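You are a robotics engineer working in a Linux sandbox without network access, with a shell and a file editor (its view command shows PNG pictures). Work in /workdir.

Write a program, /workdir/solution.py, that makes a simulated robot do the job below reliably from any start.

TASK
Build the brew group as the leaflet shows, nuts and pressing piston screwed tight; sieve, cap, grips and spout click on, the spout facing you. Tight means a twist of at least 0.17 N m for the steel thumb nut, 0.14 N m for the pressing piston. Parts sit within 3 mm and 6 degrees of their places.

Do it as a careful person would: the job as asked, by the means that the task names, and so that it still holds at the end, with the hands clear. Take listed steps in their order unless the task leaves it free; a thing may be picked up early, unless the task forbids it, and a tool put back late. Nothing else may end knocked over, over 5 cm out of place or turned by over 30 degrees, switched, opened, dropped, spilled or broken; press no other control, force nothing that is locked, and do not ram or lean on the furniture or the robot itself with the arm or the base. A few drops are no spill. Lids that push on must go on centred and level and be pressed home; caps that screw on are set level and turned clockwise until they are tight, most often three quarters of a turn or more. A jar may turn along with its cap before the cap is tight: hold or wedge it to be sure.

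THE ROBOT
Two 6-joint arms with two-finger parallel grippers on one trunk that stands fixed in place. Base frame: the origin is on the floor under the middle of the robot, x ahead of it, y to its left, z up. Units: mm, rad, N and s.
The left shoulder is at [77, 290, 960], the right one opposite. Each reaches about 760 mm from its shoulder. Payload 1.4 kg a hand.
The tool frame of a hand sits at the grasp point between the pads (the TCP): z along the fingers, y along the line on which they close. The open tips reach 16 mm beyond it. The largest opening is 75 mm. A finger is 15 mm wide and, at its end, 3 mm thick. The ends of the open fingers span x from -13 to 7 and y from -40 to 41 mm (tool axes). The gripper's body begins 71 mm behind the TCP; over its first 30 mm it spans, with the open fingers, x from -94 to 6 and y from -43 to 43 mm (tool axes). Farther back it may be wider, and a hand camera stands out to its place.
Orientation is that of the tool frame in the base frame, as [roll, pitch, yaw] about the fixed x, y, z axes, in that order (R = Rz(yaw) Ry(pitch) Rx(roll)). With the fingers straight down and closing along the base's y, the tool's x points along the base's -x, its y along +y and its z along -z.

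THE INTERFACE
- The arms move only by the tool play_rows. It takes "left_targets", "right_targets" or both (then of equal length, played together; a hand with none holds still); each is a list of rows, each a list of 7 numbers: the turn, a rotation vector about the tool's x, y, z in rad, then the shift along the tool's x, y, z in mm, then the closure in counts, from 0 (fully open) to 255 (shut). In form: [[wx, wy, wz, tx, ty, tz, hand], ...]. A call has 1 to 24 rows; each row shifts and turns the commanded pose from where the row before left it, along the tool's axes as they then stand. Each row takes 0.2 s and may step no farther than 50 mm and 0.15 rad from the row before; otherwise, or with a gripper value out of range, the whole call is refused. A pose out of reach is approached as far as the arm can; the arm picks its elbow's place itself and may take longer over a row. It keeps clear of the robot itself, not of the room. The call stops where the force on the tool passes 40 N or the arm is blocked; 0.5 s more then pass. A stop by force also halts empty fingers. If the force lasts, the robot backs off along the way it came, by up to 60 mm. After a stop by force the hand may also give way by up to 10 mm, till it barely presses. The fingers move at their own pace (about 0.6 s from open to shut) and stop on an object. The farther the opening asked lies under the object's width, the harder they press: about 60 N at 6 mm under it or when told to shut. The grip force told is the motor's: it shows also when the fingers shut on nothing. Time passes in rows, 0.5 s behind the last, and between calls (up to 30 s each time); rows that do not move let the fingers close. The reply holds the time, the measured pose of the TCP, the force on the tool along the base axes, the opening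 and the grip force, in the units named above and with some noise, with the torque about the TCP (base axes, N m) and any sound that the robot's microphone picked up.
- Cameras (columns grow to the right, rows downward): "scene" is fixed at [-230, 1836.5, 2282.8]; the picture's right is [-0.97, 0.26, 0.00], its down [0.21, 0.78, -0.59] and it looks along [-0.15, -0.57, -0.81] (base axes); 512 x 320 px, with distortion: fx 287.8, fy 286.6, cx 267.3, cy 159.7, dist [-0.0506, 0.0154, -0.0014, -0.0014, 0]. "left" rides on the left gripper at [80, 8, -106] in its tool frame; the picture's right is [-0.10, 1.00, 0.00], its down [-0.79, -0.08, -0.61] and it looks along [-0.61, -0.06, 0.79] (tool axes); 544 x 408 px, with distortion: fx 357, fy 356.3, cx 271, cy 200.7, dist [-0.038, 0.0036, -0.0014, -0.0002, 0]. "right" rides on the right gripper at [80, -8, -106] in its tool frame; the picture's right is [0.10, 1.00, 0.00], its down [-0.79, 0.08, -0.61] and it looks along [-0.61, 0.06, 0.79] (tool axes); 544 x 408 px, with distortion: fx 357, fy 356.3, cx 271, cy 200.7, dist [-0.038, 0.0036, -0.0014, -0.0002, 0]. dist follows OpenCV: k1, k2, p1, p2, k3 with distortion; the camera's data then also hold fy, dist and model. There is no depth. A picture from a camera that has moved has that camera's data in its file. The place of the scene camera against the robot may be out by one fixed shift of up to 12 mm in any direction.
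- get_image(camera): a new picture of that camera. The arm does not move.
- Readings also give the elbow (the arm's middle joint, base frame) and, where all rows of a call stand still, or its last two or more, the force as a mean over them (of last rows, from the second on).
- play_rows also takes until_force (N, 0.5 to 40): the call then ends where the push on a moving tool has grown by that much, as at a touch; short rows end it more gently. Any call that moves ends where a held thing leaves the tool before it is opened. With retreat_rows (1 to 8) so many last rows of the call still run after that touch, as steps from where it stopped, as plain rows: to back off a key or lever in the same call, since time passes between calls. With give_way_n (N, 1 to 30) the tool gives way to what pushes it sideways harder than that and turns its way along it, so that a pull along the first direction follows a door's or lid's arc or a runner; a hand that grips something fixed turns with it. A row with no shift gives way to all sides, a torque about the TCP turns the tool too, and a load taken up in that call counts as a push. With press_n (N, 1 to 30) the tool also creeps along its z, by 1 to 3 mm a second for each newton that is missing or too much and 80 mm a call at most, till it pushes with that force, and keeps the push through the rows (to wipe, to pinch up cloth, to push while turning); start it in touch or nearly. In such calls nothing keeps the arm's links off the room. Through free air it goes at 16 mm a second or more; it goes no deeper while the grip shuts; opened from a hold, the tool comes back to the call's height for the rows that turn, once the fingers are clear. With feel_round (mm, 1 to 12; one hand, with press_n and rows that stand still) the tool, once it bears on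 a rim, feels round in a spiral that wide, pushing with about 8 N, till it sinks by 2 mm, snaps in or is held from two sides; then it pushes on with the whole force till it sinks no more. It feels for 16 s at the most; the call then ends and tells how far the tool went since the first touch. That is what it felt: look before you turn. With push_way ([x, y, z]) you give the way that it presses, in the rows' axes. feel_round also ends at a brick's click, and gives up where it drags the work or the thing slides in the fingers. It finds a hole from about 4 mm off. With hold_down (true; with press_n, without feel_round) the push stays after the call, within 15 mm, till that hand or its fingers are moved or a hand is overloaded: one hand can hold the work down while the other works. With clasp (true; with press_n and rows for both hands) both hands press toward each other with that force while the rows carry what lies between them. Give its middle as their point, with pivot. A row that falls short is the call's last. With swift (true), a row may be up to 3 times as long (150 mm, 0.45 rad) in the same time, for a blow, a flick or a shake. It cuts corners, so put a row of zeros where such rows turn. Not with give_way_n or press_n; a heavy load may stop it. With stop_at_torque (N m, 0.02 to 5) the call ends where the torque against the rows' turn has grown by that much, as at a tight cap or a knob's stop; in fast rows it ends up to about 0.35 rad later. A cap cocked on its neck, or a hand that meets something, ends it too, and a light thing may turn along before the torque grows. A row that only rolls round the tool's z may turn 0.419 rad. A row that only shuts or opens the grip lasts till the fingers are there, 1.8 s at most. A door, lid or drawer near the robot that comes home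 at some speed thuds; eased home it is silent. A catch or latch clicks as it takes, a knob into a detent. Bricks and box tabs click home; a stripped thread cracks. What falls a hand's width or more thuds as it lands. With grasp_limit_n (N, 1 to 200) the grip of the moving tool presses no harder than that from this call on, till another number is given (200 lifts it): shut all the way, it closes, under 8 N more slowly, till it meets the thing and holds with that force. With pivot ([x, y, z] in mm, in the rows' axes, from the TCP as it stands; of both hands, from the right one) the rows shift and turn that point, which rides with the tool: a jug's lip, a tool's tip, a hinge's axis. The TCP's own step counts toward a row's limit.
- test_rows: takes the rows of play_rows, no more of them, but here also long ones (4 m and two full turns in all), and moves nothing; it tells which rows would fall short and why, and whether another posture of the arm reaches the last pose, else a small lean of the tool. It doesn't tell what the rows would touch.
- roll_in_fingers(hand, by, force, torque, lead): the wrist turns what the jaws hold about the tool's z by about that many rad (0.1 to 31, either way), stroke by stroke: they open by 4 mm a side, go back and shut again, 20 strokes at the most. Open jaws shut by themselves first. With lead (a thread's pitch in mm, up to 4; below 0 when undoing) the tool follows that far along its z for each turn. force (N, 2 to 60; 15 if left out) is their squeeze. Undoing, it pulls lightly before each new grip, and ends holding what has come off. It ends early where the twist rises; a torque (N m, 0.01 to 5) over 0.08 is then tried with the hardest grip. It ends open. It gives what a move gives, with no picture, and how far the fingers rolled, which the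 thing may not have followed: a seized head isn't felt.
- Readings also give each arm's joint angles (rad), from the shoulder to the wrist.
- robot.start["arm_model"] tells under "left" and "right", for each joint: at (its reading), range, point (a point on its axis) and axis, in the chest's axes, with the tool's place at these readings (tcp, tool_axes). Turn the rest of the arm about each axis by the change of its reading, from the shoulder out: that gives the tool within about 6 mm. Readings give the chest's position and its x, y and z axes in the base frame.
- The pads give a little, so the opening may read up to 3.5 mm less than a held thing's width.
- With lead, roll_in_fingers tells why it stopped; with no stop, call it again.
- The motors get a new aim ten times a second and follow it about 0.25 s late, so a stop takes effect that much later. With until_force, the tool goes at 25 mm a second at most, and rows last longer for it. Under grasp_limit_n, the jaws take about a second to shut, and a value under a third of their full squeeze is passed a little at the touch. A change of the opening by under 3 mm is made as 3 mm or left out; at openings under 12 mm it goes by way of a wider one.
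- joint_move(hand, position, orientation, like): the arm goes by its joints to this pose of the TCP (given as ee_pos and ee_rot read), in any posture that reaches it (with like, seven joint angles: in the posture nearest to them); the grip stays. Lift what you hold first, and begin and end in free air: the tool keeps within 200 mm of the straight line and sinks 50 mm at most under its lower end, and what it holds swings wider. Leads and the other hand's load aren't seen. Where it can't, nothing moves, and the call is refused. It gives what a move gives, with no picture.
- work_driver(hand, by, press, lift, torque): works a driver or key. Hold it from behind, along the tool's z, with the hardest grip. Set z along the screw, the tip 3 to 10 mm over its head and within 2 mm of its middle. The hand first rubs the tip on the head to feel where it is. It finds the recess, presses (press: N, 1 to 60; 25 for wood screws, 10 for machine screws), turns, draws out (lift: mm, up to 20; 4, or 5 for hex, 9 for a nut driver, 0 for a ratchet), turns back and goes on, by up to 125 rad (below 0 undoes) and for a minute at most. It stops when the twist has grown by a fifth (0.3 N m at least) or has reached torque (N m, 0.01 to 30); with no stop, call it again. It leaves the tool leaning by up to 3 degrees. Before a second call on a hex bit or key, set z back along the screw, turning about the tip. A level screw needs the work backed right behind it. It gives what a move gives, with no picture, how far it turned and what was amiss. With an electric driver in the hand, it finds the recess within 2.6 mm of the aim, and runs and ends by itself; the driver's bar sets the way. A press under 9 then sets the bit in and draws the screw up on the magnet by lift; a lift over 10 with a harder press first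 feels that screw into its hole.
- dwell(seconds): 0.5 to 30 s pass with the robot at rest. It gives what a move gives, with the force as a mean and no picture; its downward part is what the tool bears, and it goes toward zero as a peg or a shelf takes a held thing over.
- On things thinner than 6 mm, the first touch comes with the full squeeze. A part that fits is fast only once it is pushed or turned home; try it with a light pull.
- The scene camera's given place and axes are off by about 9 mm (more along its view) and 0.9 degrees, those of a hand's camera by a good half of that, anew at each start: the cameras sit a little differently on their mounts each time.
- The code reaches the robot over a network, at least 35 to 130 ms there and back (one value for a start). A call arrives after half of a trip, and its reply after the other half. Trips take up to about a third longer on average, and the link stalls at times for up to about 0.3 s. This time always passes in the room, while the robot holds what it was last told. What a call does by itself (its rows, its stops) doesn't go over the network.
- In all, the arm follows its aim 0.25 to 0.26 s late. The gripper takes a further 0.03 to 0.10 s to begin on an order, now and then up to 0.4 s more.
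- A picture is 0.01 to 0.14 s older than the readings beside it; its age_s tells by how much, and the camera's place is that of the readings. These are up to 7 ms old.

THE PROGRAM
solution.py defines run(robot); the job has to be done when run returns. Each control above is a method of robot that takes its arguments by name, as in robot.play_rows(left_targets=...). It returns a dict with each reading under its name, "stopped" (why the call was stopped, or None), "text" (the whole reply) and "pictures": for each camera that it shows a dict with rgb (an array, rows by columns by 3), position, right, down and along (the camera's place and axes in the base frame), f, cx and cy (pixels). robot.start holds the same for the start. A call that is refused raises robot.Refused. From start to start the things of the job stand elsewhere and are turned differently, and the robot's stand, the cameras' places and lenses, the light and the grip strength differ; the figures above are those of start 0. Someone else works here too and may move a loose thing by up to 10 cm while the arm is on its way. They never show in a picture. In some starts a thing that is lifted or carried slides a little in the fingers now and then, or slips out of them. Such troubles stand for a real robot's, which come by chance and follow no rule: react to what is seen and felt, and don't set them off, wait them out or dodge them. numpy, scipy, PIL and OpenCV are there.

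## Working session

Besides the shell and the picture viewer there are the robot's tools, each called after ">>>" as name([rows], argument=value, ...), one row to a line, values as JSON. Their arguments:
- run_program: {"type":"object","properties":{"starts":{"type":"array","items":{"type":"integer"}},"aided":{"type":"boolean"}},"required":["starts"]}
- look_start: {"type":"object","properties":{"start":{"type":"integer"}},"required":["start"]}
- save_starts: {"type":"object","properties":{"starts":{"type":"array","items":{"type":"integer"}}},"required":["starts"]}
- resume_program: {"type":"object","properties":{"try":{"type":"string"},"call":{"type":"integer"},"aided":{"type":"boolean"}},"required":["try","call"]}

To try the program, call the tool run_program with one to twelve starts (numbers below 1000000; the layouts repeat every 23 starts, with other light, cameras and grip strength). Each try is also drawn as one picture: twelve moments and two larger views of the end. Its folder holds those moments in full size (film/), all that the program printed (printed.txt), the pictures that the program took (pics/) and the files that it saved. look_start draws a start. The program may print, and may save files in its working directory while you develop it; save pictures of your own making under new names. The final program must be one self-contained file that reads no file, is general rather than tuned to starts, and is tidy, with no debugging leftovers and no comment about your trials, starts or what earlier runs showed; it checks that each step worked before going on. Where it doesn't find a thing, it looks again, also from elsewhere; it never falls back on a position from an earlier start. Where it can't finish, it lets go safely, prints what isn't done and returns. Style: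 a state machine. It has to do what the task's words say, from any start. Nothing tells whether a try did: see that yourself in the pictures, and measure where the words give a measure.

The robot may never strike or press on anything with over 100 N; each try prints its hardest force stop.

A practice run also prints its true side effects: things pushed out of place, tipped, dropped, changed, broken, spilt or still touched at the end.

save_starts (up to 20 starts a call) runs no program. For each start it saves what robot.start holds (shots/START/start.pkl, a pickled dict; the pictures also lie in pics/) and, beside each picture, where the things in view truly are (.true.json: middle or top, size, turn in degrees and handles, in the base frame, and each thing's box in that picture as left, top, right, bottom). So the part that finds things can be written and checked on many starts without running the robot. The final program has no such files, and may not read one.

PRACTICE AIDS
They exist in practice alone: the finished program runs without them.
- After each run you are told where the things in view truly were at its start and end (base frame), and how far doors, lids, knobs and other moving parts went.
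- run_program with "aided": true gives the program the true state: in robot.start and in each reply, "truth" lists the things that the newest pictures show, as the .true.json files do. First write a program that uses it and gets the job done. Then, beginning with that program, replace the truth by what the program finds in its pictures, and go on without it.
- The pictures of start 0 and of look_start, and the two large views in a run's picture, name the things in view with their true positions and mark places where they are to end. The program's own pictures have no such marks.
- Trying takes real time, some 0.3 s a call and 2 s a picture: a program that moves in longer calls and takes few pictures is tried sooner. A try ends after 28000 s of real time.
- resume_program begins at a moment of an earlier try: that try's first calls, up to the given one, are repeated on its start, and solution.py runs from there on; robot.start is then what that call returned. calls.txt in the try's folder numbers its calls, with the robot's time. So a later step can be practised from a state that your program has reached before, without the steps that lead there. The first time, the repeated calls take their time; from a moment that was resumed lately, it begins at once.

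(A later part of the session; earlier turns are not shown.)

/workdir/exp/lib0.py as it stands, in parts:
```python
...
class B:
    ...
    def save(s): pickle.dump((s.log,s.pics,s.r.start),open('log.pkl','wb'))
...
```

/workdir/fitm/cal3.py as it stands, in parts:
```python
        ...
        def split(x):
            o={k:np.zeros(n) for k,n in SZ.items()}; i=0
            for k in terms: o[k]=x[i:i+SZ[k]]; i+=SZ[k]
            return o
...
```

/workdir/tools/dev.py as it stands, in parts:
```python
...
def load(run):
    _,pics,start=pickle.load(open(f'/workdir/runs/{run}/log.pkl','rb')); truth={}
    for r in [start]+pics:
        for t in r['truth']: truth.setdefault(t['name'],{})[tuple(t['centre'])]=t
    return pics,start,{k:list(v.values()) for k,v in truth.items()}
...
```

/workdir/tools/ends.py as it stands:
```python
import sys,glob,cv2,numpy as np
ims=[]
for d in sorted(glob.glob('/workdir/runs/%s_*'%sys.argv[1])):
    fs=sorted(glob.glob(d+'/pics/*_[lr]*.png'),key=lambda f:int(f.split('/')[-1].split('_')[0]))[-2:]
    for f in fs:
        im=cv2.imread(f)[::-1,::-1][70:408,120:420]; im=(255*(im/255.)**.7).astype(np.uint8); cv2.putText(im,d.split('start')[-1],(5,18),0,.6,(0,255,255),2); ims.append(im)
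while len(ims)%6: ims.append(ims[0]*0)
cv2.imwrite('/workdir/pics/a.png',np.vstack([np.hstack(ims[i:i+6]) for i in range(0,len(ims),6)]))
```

```bash
cd /workdir; cmp solution.py /tmp/solution_034.py && echo same; wc -l solution.py; ls runs | grep 034; ls runs/034_start99; cat runs/034_start99/printed.txt; ls runs/034_start99/pics | wc -l; grep -il "crack" runs/034_*/calls.txt
```

```text
same
3151 solution.py
034_start103
034_start43
034_start49
034_start51
034_start52
034_start54
034_start58
034_start60
034_start88
034_start99
calls.txt
film
film.png
pics
printed.txt
solution.py
Trouble: no free way for the right arm.
The ejector piston is not fitted.
The locking pin is not fitted.
The piston ring is not fitted.
The sieve is not fitted.
The cylinder is not fitted.
The spring is not fitted.
The spring is not fitted.
The side frame is not fitted.
The side frame is not fitted.
The head plate is not fitted.
The thumb nut is not fitted.
The thumb nut is not fitted.
The pressing piston is not fitted.
The plunger is not fitted.
The cap is not fitted.
The spout is not fitted.
The grip is not fitted.
The grip is not fitted.
266
```

```bash
cd /workdir; cat runs/034_start99/calls.txt | cut -c1-200 | head -340
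```

```text
1 0.8 s joint_move
2 3.1 s play_rows
3 3.9 s joint_move
4 5.3 s play_rows
5 8.1 s play_rows
6 8.1 s get_image
7 10.3 s play_rows
8 10.4 s get_image
9 13.0 s play_rows
10 13.1 s get_image
11 18.3 s play_rows
12 18.3 s get_image
13 23.3 s play_rows
14 23.4 s get_image
15 25.3 s play_rows
16 25.4 s get_image
17 27.2 s play_rows
18 27.2 s get_image
19 29.9 s play_rows
20 29.9 s get_image
21 32.3 s play_rows
22 32.4 s get_image
23 36.4 s play_rows
24 39.6 s play_rows
25 39.7 s get_image
26 41.9 s play_rows
27 41.9 s get_image
28 45.7 s play_rows
29 45.8 s get_image
30 49.2 s play_rows
31 49.3 s get_image
32 52.6 s play_rows
33 52.6 s get_image
34 55.8 s play_rows
35 55.9 s get_image
36 57.5 s play_rows
37 57.6 s get_image
38 60.0 s play_rows
39 60.1 s get_image
40 62.9 s play_rows
41 62.9 s get_image
42 67.3 s play_rows
43 100.3 s play_rows
44 100.4 s get_image
45 103.3 s play_rows
46 103.4 s get_image
47 108.9 s play_rows
48 110.5 s play_rows
49 110.6 s get_image
50 116.3 s play_rows
51 117.5 s play_rows
52 117.5 s get_image
53 123.2 s play_rows
54 123.3 s get_image
55 128.8 s play_rows
56 129.6 s play_rows
57 135.5 s play_rows
58 135.6 s get_image
59 140.5 s play_rows
60 140.5 s get_image
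61 144.2 s play_rows
62 144.3 s get_image
63 149.8 s play_rows
64 149.9 s get_image
65 154.0 s play_rows
66 154.1 s get_image
67 159.7 s play_rows
68 163.0 s play_rows
69 195.4 s play_rows
70 195.5 s get_image
71 200.1 s play_rows
72 200.1 s get_image
73 210.3 s play_rows
74 212.7 s play_rows
75 212.8 s get_image
76 226.0 s play_rows
77 226.1 s get_image
78 241.1 s play_rows
79 241.1 s get_image
80 259.9 s play_rows
81 262.3 s play_rows
82 262.4 s get_image
83 278.7 s play_rows
84 278.8 s get_image
85 283.5 s play_rows
86 283.6 s get_image
87 291.1 s play_rows
88 291.8 s play_rows
89 291.9 s get_image
90 293.6 s play_rows
91 295.4 s play_rows
92 297.1 s play_rows
93 298.9 s play_rows
94 300.7 s play_rows
95 301.7 s play_rows
96 303.5 s play_rows
97 307.6 s play_rows
98 310.2 s play_rows
99 311.0 s joint_move
100 313.4 s play_rows
101 316.3 s play_rows
102 316.3 s get_image
103 321.9 s play_rows
104 323.7 s play_rows
105 324.9 s play_rows
106 328.6 s play_rows
107 331.9 s play_rows
108 334.5 s play_rows
109 337.1 s play_rows
110 337.9 s joint_move
111 340.1 s play_rows
112 343.6 s play_rows
113 344.8 s play_rows
114 344.9 s get_image
115 349.9 s play_rows
116 355.6 s play_rows
117 357.2 s play_rows
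118 359.0 s play_rows
119 359.9 s play_rows
120 364.1 s play_rows
121 368.3 s play_rows
122 371.3 s play_rows
123 372.1 s joint_move
124 374.3 s play_rows
125 376.4 s play_rows
126 376.5 s get_image
127 379.6 s play_rows
128 381.4 s play_rows
129 382.4 s play_rows
130 386.2 s play_rows
131 388.8 s play_rows
132 391.3 s play_rows
133 395.1 s play_rows
134 397.7 s play_rows
135 398.5 s joint_move
136 400.7 s play_rows
137 403.2 s play_rows
138 403.3 s get_image
139 406.9 s play_rows
140 407.0 s get_image
141 409.3 s play_rows
142 409.3 s get_image
143 411.8 s play_rows
144 411.9 s get_image
145 416.9 s play_rows
146 417.0 s get_image
147 422.1 s play_rows
148 422.1 s get_image
149 424.7 s play_rows
150 424.8 s get_image
151 426.9 s play_rows
152 426.9 s get_image
153 427.0 s get_image
154 427.1 s get_image
155 430.0 s play_rows
156 435.4 s play_rows
157 435.5 s get_image
158 437.3 s play_rows
159 437.4 s get_image
160 441.0 s play_rows
161 441.1 s get_image
162 444.5 s play_rows
163 444.6 s get_image
164 447.8 s play_rows
165 447.9 s get_image
166 450.7 s play_rows
167 450.8 s get_image
168 453.4 s play_rows
169 453.5 s get_image
170 455.7 s play_rows
171 455.8 s get_image
172 458.4 s play_rows
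173 458.5 s get_image
174 463.1 s play_rows
175 495.7 s play_rows
176 495.8 s get_image
177 497.4 s play_rows
178 497.5 s get_image
179 499.4 s play_rows
180 499.5 s get_image
181 503.9 s play_rows
182 504.0 s get_image
183 509.1 s play_rows
184 509.1 s get_image
185 511.0 s play_rows
186 511.0 s get_image
187 512.9 s play_rows
188 512.9 s get_image
189 515.4 s play_rows
190 515.4 s get_image
191 518.1 s play_rows
192 518.1 s get_image
193 521.8 s play_rows
194 525.0 s play_rows
195 525.1 s get_image
196 526.9 s play_rows
197 527.0 s get_image
198 530.1 s play_rows
199 530.2 s get_image
200 533.8 s play_rows
201 533.9 s get_image
202 536.5 s play_rows
203 536.6 s get_image
204 539.8 s play_rows
205 539.9 s get_image
206 541.5 s play_rows
207 541.5 s get_image
208 544.0 s play_rows
209 544.0 s get_image
210 547.4 s play_rows
211 547.6 s get_image
212 552.5 s play_rows
213 584.6 s play_rows
214 584.7 s get_image
215 586.1 s play_rows
216 586.2 s get_image
217 588.2 s play_rows
218 588.3 s get_image
219 593.1 s play_rows
220 593.2 s get_image
221 597.6 s play_rows
222 597.7 s get_image
223 599.6 s play_rows
224 599.6 s get_image
225 601.5 s play_rows
226 601.5 s get_image
227 604.0 s play_rows
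228 604.0 s get_image
229 606.4 s play_rows
230 606.5 s get_image
231 610.3 s play_rows
232 613.1 s play_rows
233 613.2 s get_image
234 614.8 s play_rows
235 614.9 s get_image
236 618.3 s play_rows
237 618.4 s get_image
238 622.4 s play_rows
239 622.5 s get_image
240 625.1 s play_rows
241 625.2 s get_image
242 627.6 s play_rows
243 627.7 s get_image
244 629.7 s play_rows
245 629.7 s get_image
246 632.4 s play_rows
247 632.4 s get_image
248 635.4 s play_rows
249 635.5 s get_image
250 640.1 s play_rows
251 672.5 s play_rows
252 672.6 s get_image
253 674.6 s play_rows
254 674.7 s get_image
255 677.3 s play_rows
256 677.4 s get_image
257 682.8 s play_rows
258 683.6 s play_rows
259 683.6 s get_image
260 688.6 s play_rows
261 688.7 s get_image
262 690.9 s play_rows
263 691.0 s get_image
264 692.4 s play_rows
265 692.5 s get_image
266 694.9 s play_rows
267 695.0 s get_image
268 697.8 s play_rows
269 697.9 s get_image
270 701.9 s play_rows
271 704.5 s play_rows
272 704.6 s get_image
273 706.4 s play_rows
274 706.5 s get_image
275 710.3 s play_rows
276 710.4 s get_image
277 714.0 s play_rows
278 714.0 s get_image
279 717.2 s play_rows
280 717.3 s get_image
281 720.5 s play_rows
282 720.6 s get_image
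283 722.8 s play_rows
284 722.9 s get_image
285 725.1 s play_rows
286 725.9 s joint_move
287 726.8 s joint_move
288 729.4 s play_rows
289 729.6 s get_image
290 732.7 s play_rows
291 732.7 s get_image
292 735.0 s play_rows
293 735.0 s get_image
294 737.1 s play_rows
295 737.1 s get_image
296 742.2 s play_rows
297 742.2 s get_image
298 746.9 s play_rows
299 747.0 s get_image
300 749.0 s play_rows
301 749.0 s get_image
302 750.9 s play_rows
303 751.0 s get_image
304 751.0 s get_image
305 751.1 s get_image
306 753.6 s play_rows
307 758.8 s play_rows
308 758.9 s get_image
309 761.1 s play_rows
310 761.2 s get_image
311 765.0 s play_rows
312 765.3 s get_image
313 768.9 s play_rows
314 769.0 s get_image
315 772.0 s play_rows
316 772.0 s get_image
317 774.9 s play_rows
318 775.0 s get_image
319 777.0 s play_rows
320 777.1 s get_image
321 779.3 s play_rows
322 779.4 s get_image
323 782.0 s play_rows
324 782.0 s get_image
325 786.7 s play_rows
```

View /workdir/runs/034_start99/film.png

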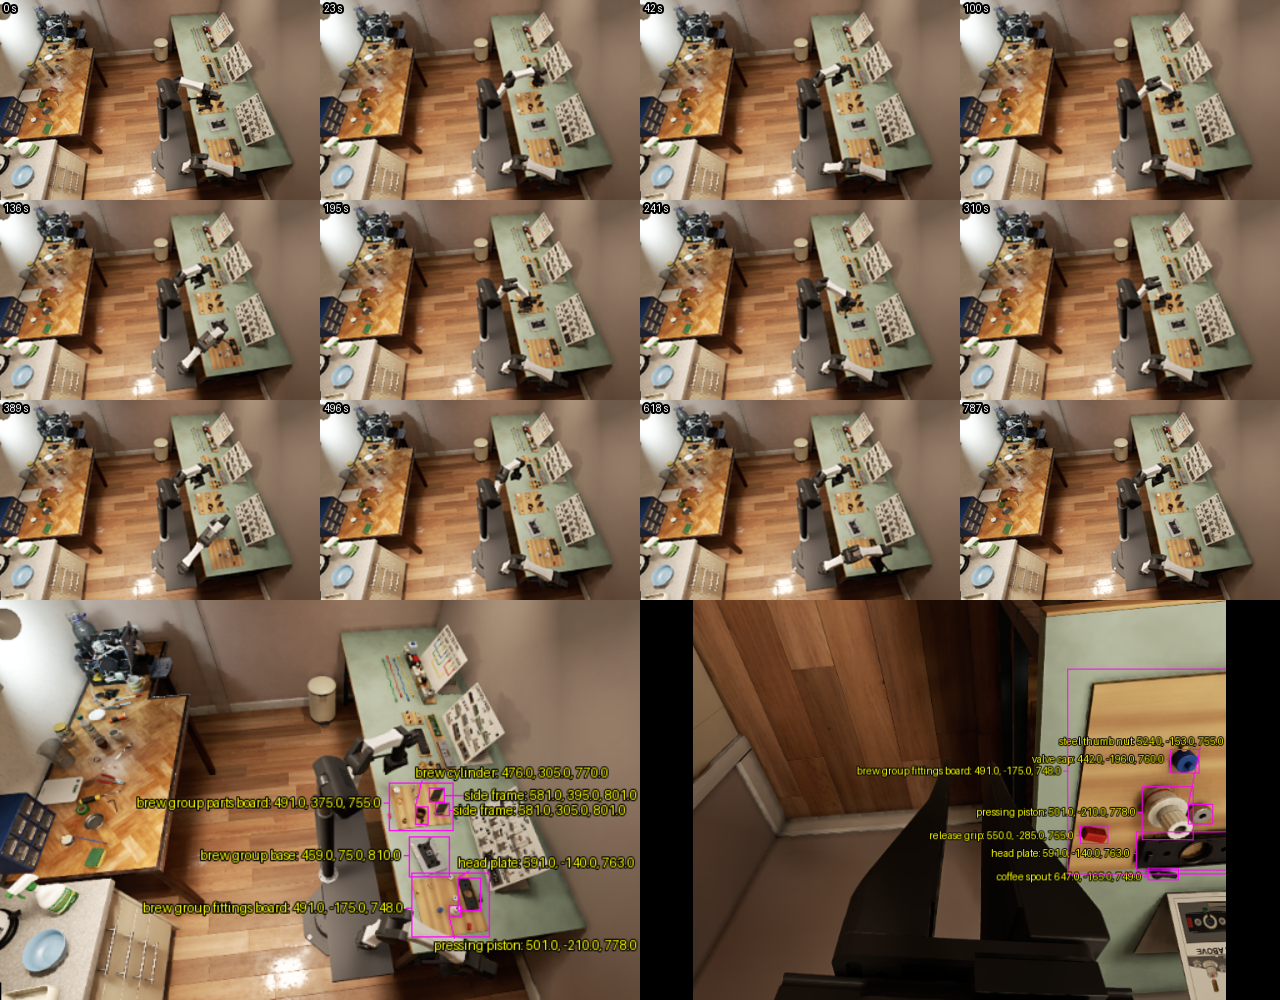

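```bash
cd /workdir; python3 tools/ends.py 034; ls runs/034_start99/pics | grep png | head -60 | tr '\n' ' '; ls runs/034_start99/film
```

```text
000_left.png 000_right.png 000_scene.png 007_left.png 010_left.png 012_left.png 015_left.png 018_left.png 020_left.png 022_left.png 025_left.png 027_left.png 031_right.png 034_right.png 036_right.png 039_right.png 041_right.png 044_right.png 046_right.png 048_right.png 051_right.png 055_left.png 057_left.png 061_left.png 065_left.png 068_left.png 073_right.png 075_right.png 078_right.png 080_right.png 083_right.png 089_left.png 091_left.png 095_left.png 098_left.png 101_left.png 105_left.png 108_left.png 110_left.png 113_left.png 128_left.png 141_left.png 155_right.png 168_right.png 170_left.png 173_left.png 175_left.png 177_left.png 179_left.png 181_left.png 183_left.png 184_left.png 185_left.png 189_right.png 191_right.png 193_right.png 195_right.png 197_right.png 199_right.png 201_right.png 00_0s.png
01_23s.png
02_42s.png
03_100s.png
04_136s.png
05_195s.png
06_241s.png
07_310s.png
08_389s.png
09_496s.png
10_618s.png
11_787s.png
```

```bash
cd /workdir; python3 - <<'E'
from PIL import Image, ImageDraw
import json
d='runs/034_start99/pics/'
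names="000_left 089_left 091_left 095_left 098_left 101_left 105_left 108_left 110_left 113_left 128_left 141_left".split()
W,H=544,408
im=Image.new('RGB',(W*3,H*4))
for i,n in enumerate(names):
    p=Image.open(d+n+'.png').convert('RGB')
    j=json.load(open(d+n+'.json'))
    print(n,{k:j[k] for k in j if k in('time','position','along')})
    ImageDraw.Draw(p).text((4,4),n,fill=(255,255,0))
    im.paste(p,((i%3)*W,(i//3)*H))
im.save('pics/s99.png')
E
```

```text
000_left {'position': [199.3, 192.7, 1129.1], 'along': [0.6056, -0.0721, -0.7925]}
089_left {'position': [262.9, 292.9, 931.4], 'along': [0.5307, -0.1658, -0.8312]}
091_left {'position': [362.4, 160.6, 902.1], 'along': [-0.1821, 0.7524, -0.6331]}
095_left {'position': [402.6, 444.1, 1002.0], 'along': [-0.2756, -0.6749, -0.6846]}
098_left {'position': [230.3, 272.0, 912.3], 'along': [0.6962, -0.0121, -0.7177]}
101_left {'position': [329.4, 82.1, 997.0], 'along': [0.0307, 0.7698, -0.6376]}
105_left {'position': [403.0, 362.1, 907.5], 'along': [-0.4424, -0.5845, -0.6802]}
108_left {'position': [290.6, 16.9, 902.8], 'along': [0.3888, -0.4159, -0.8221]}
110_left {'position': [446.4, -20.6, 879.7], 'along': [-0.7267, -0.1016, -0.6795]}
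113_left {'position': [275.8, -9.9, 918.4], 'along': [0.5196, -0.1976, -0.8312]}
128_left {'position': [367.3, 195.0, 983.4], 'along': [0.5869, -0.3756, -0.7173]}
141_left {'position': [346.9, 145.9, 982.9], 'along': [0.5948, -0.37, -0.7137]}
```

View /workdir/pics/s99.png

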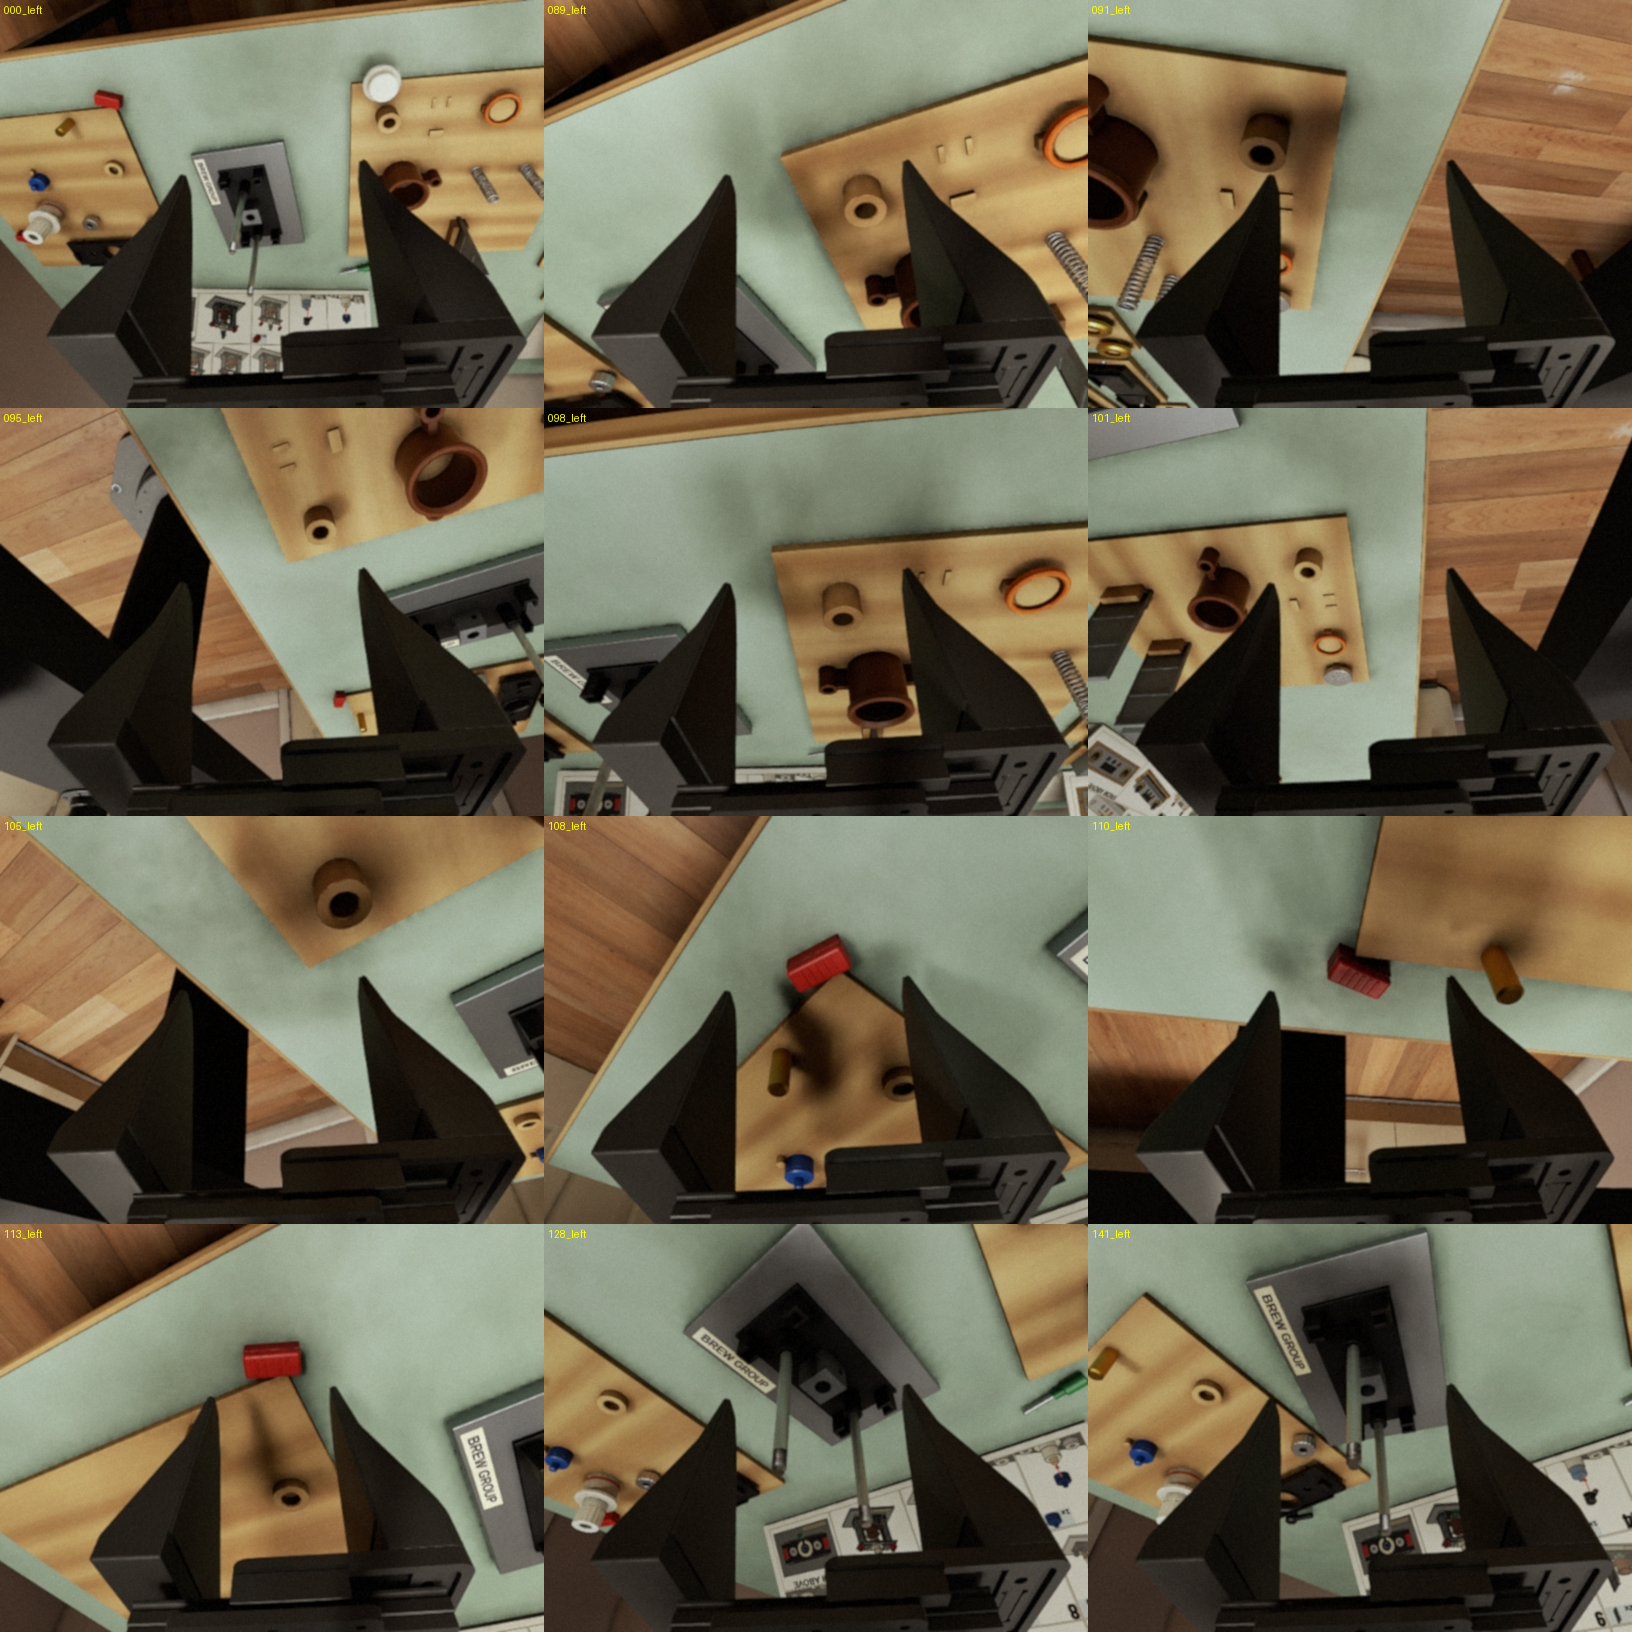

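View /workdir/pics/a.png

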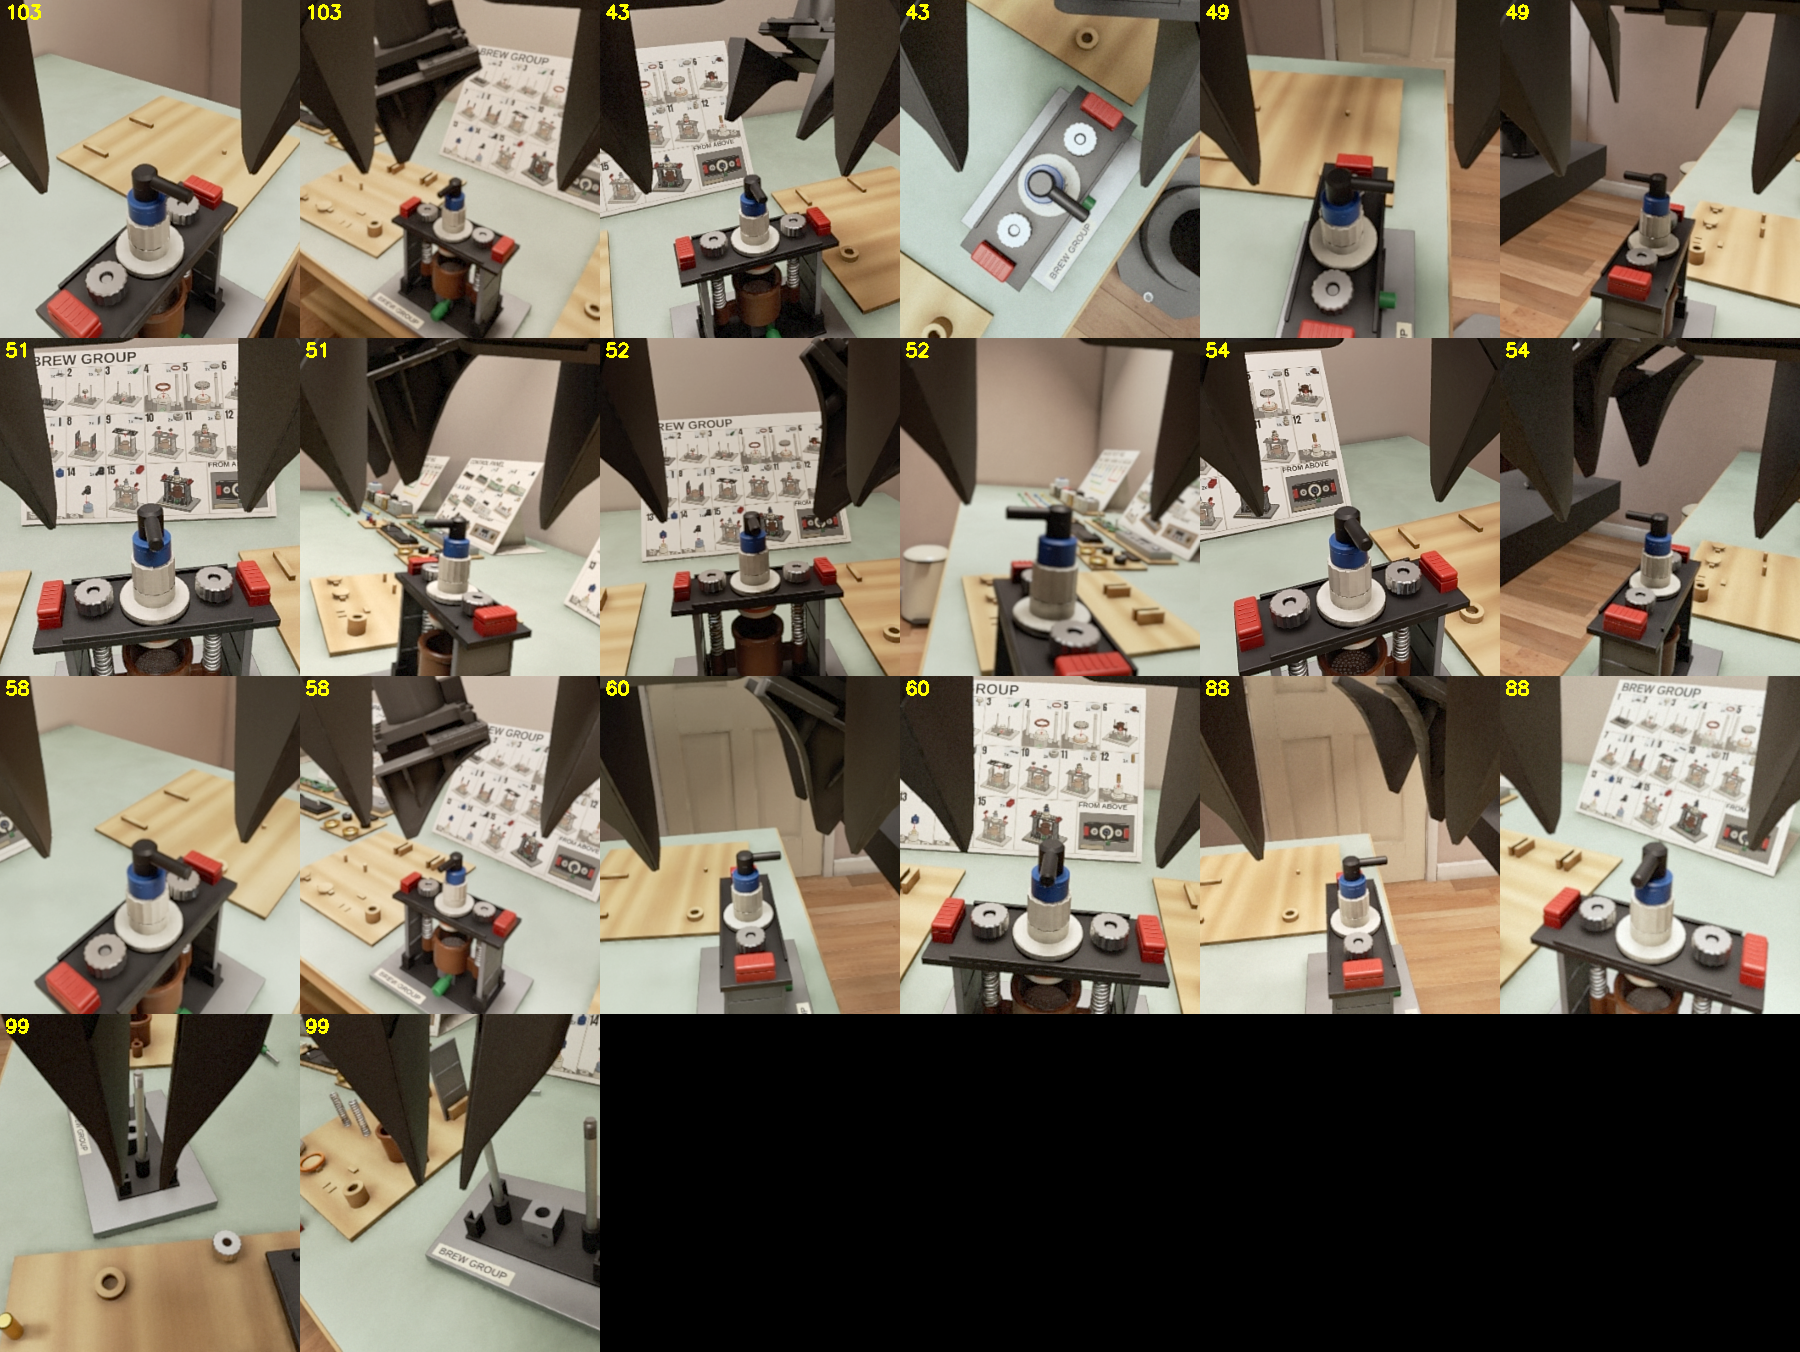

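```bash
cd /workdir; python3 - <<'E'
from PIL import Image, ImageDraw
import json
d='runs/034_start99/pics/'
names="000_left 007_left 010_left 012_left 015_left 018_left 020_left 022_left 025_left 027_left 055_left 057_left".split()
W,H=544,408
im=Image.new('RGB',(W*3,H*4))
for i,n in enumerate(names):
    p=Image.open(d+n+'.png').convert('RGB')
    j=json.load(open(d+n+'.json'))
    print(n,{k:j[k] for k in j if k in('time','position','along')})
    ImageDraw.Draw(p).text((4,4),n,fill=(255,255,0))
    im.paste(p,((i%3)*W,(i//3)*H))
im.save('pics/s99b.png')
E
```

```text
000_left {'position': [199.3, 192.7, 1129.1], 'along': [0.6056, -0.0721, -0.7925]}
007_left {'position': [210.3, 607.7, 1068.5], 'along': [0.4329, -0.5189, -0.7372]}
010_left {'position': [228.8, 540.5, 1025.5], 'along': [0.6029, -0.4681, -0.646]}
012_left {'position': [345.1, 629.5, 1025.0], 'along': [0.5024, -0.6028, -0.6199]}
015_left {'position': [460.5, 273.3, 1030.6], 'along': [0.062, 0.7353, -0.6749]}
018_left {'position': [416.0, 470.2, 1082.9], 'along': [0.6416, -0.472, -0.6047]}
020_left {'position': [375.5, 412.0, 1019.4], 'along': [0.5021, -0.633, -0.5893]}
022_left {'position': [247.5, 398.5, 1016.8], 'along': [0.4698, -0.6697, -0.5751]}
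025_left {'position': [422.6, 195.7, 1018.3], 'along': [0.5743, -0.5907, -0.5666]}
027_left {'position': [370.2, 120.2, 1021.6], 'along': [0.21, -0.7711, -0.6012]}
055_left {'position': [314.9, 302.6, 936.9], 'along': [0.5557, -0.0189, -0.8312]}
057_left {'position': [252.4, 541.0, 830.9], 'along': [0.8103, -0.5177, -0.2745]}
```

View /workdir/pics/s99b.png

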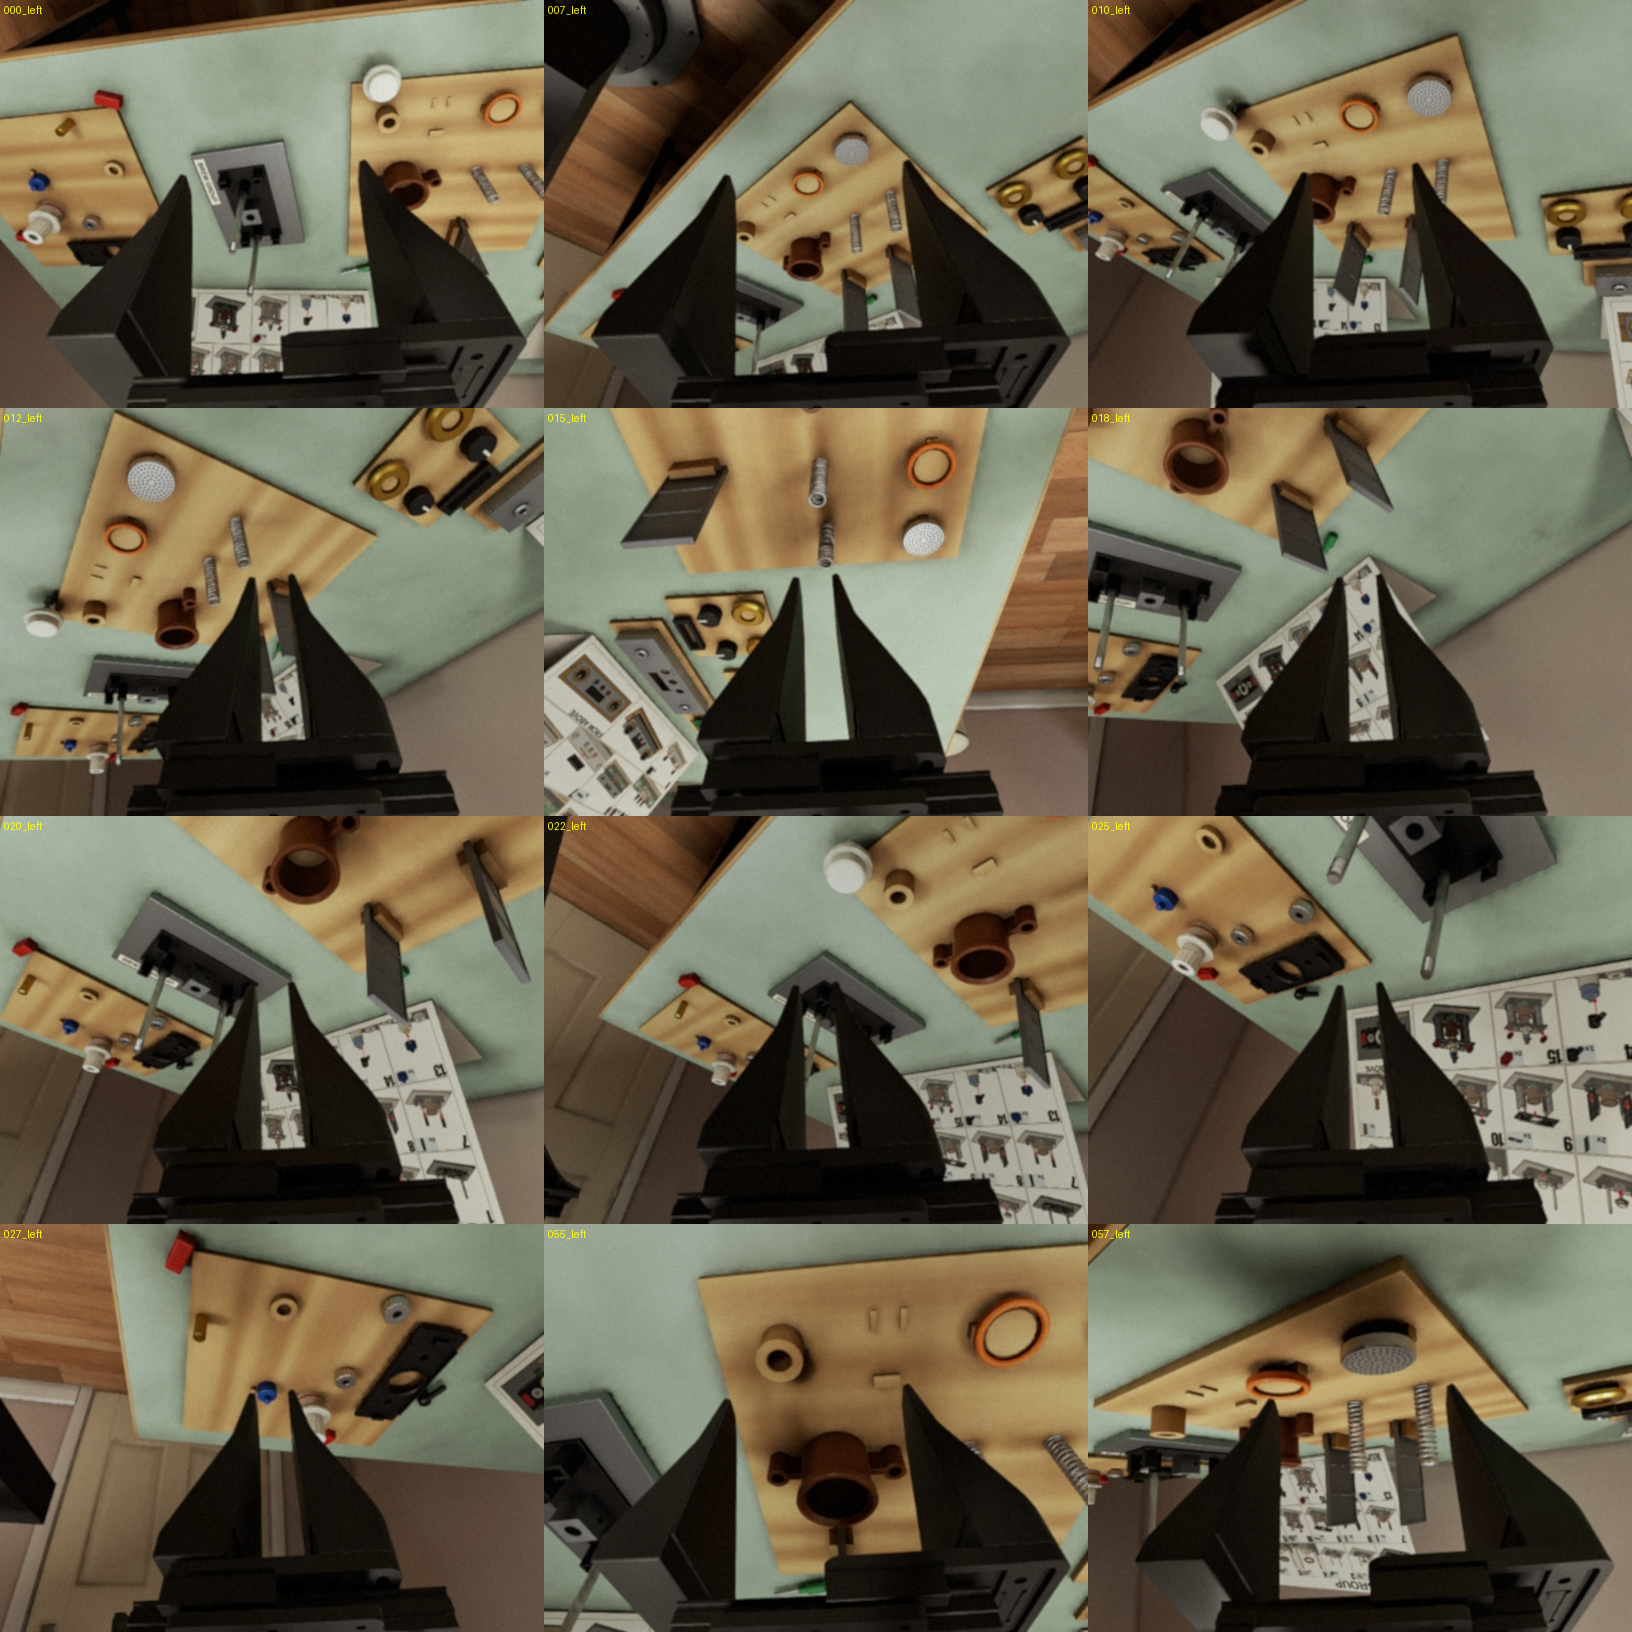

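```bash
cd /workdir; python3 - <<'E'
from PIL import Image, ImageDraw
import json, numpy as np
d='runs/034_start99/pics/'
names="031_right 034_right 036_right 039_right 041_right 044_right 046_right 048_right 051_right".split()
W,H=544,408
im=Image.new('RGB',(W*3,H*3))
P=np.array([338,268,775.])
for i,n in enumerate(names):
    p=Image.open(d+n+'.png').convert('RGB')
    j=json.load(open(d+n+'.json'))
    v=P-np.array(j['position']); z=v@np.array(j['along'])
    u=j['cx']+j['f']*(v@np.array(j['right']))/z; w=j['cy']+j['f']*(v@np.array(j['down']))/z
    print(n,j['position'],round(u),round(w),round(z))
    dr=ImageDraw.Draw(p); dr.text((4,4),n,fill=(255,255,0))
    if z>0: dr.ellipse((u-35,w-35,u+35,w+35),outline=(255,0,255))
    im.paste(p,((i%3)*W,(i//3)*H))
im.save('pics/s99c.png')
E
grep -n -i -E "open\(|pickle|np\.load|imwrite|truth|start [0-9]|trial" solution.py | head; python3 -m py_compile solution.py && echo compiles; for f in runs/034_*/; do cmp -s $f/solution.py solution.py && echo "$f same: $(tr '\n' '|' < $f/printed.txt | cut -c1-260)"; done
```

```text
031_right [261.9, -521.6, 1032.4] 438 348 708
034_right [300.8, -493.9, 1025.4] 575 216 611
036_right [496.6, -384.7, 1070.2] 352 775 385
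039_right [434.0, -339.4, 1051.9] 798 163 378
041_right [339.9, -184.5, 1027.8] -6477 6579 -20
044_right [233.6, -335.5, 1014.5] 507 192 548
046_right [368.6, -372.2, 1016.8] 483 239 586
048_right [457.1, -207.4, 1037.7] 319 320 523
051_right [297.8, -38.7, 1016.6] 387 121 365
compiles
runs/034_start103/ same: Trouble: the locking pin slipped from the fingers.|The brew group is built.|
runs/034_start43/ same: Trouble: the spring slipped from the fingers.|Trouble: the spout slipped from the fingers.|Trouble: the grip sits too far askew in the fingers.|The brew group is built.|
runs/034_start49/ same: Trouble: no free way for the right arm.|The brew group is built.|
runs/034_start51/ same: The brew group is built.|
runs/034_start52/ same: The brew group is built.|
runs/034_start54/ same: The brew group is built.|
runs/034_start58/ same: Trouble: the plunger slipped from the fingers.|The brew group is built.|
runs/034_start60/ same: The brew group is built.|
runs/034_start88/ same: The brew group is built.|
runs/034_start99/ same: Trouble: no free way for the right arm.|The ejector piston is not fitted.|The locking pin is not fitted.|The piston ring is not fitted.|The sieve is not fitted.|The cylinder is not fitted.|The spring is not fitted.|The spring is not fitted.|The side frame is n
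```

View /workdir/pics/s99c.png

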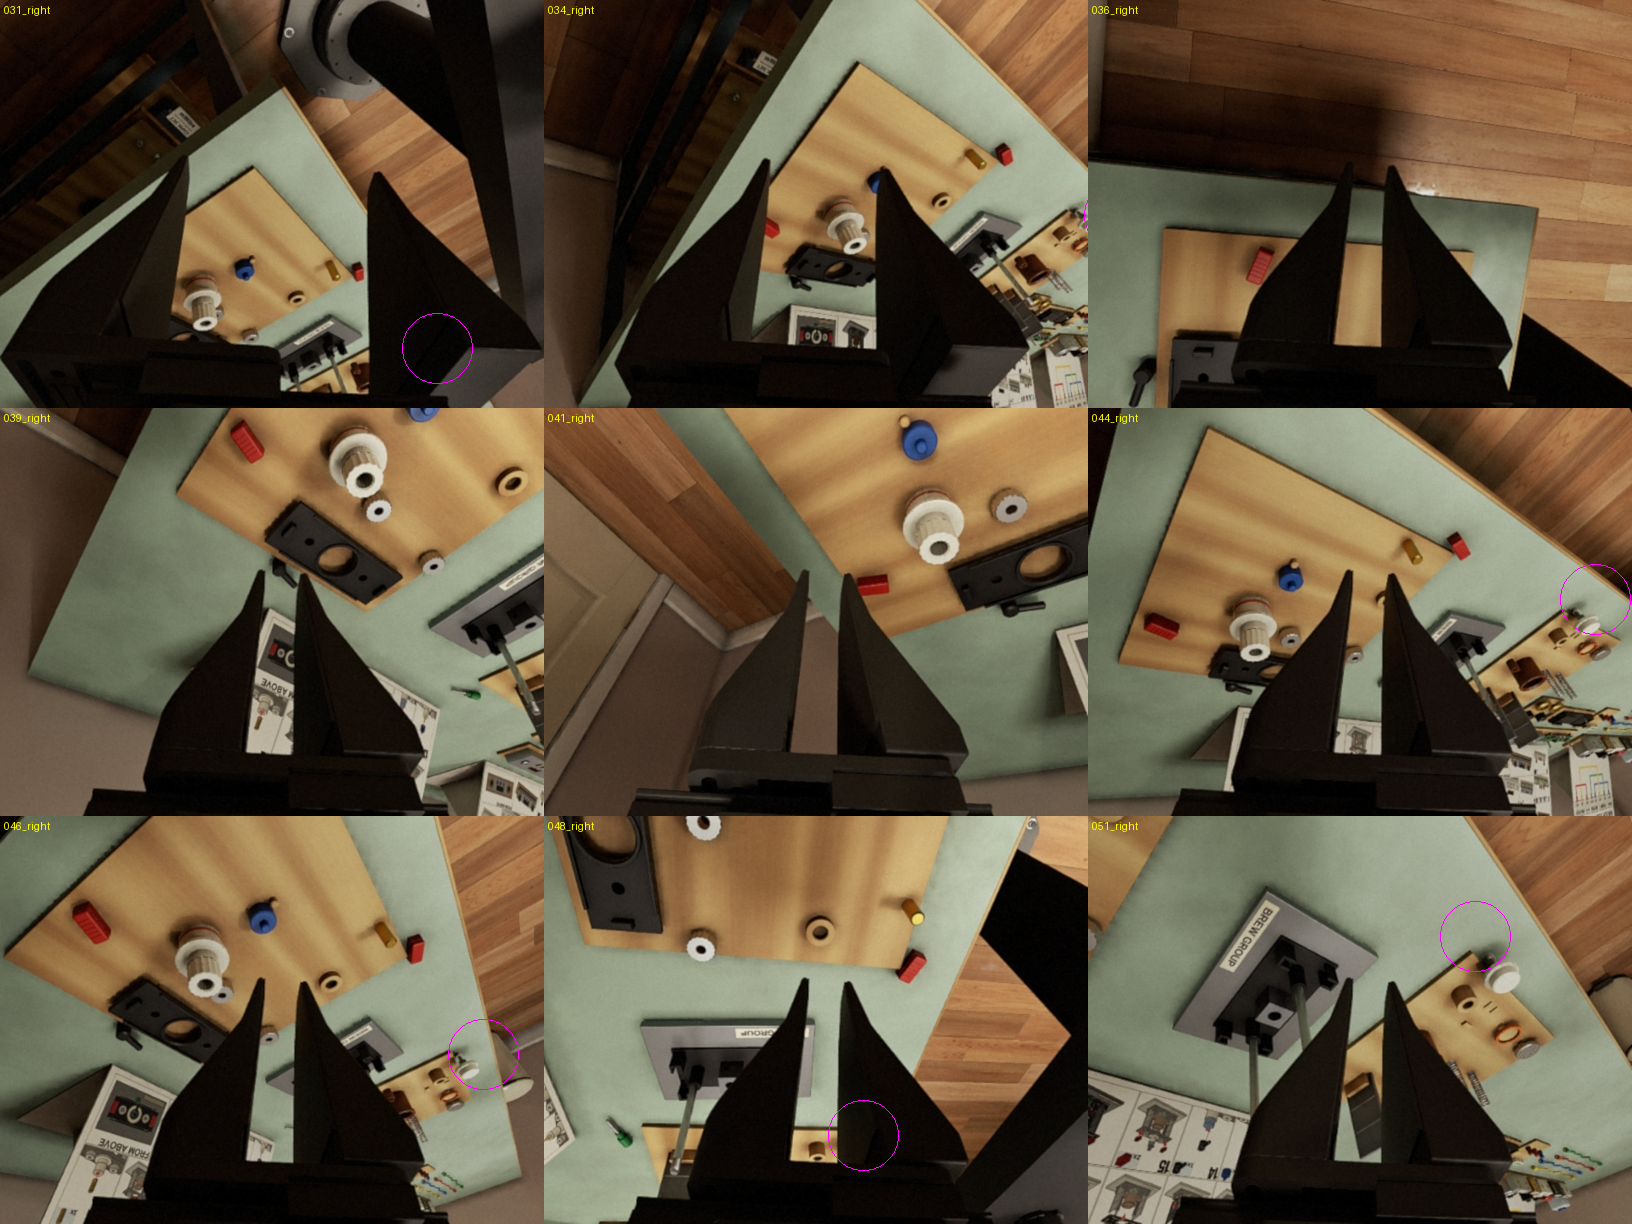

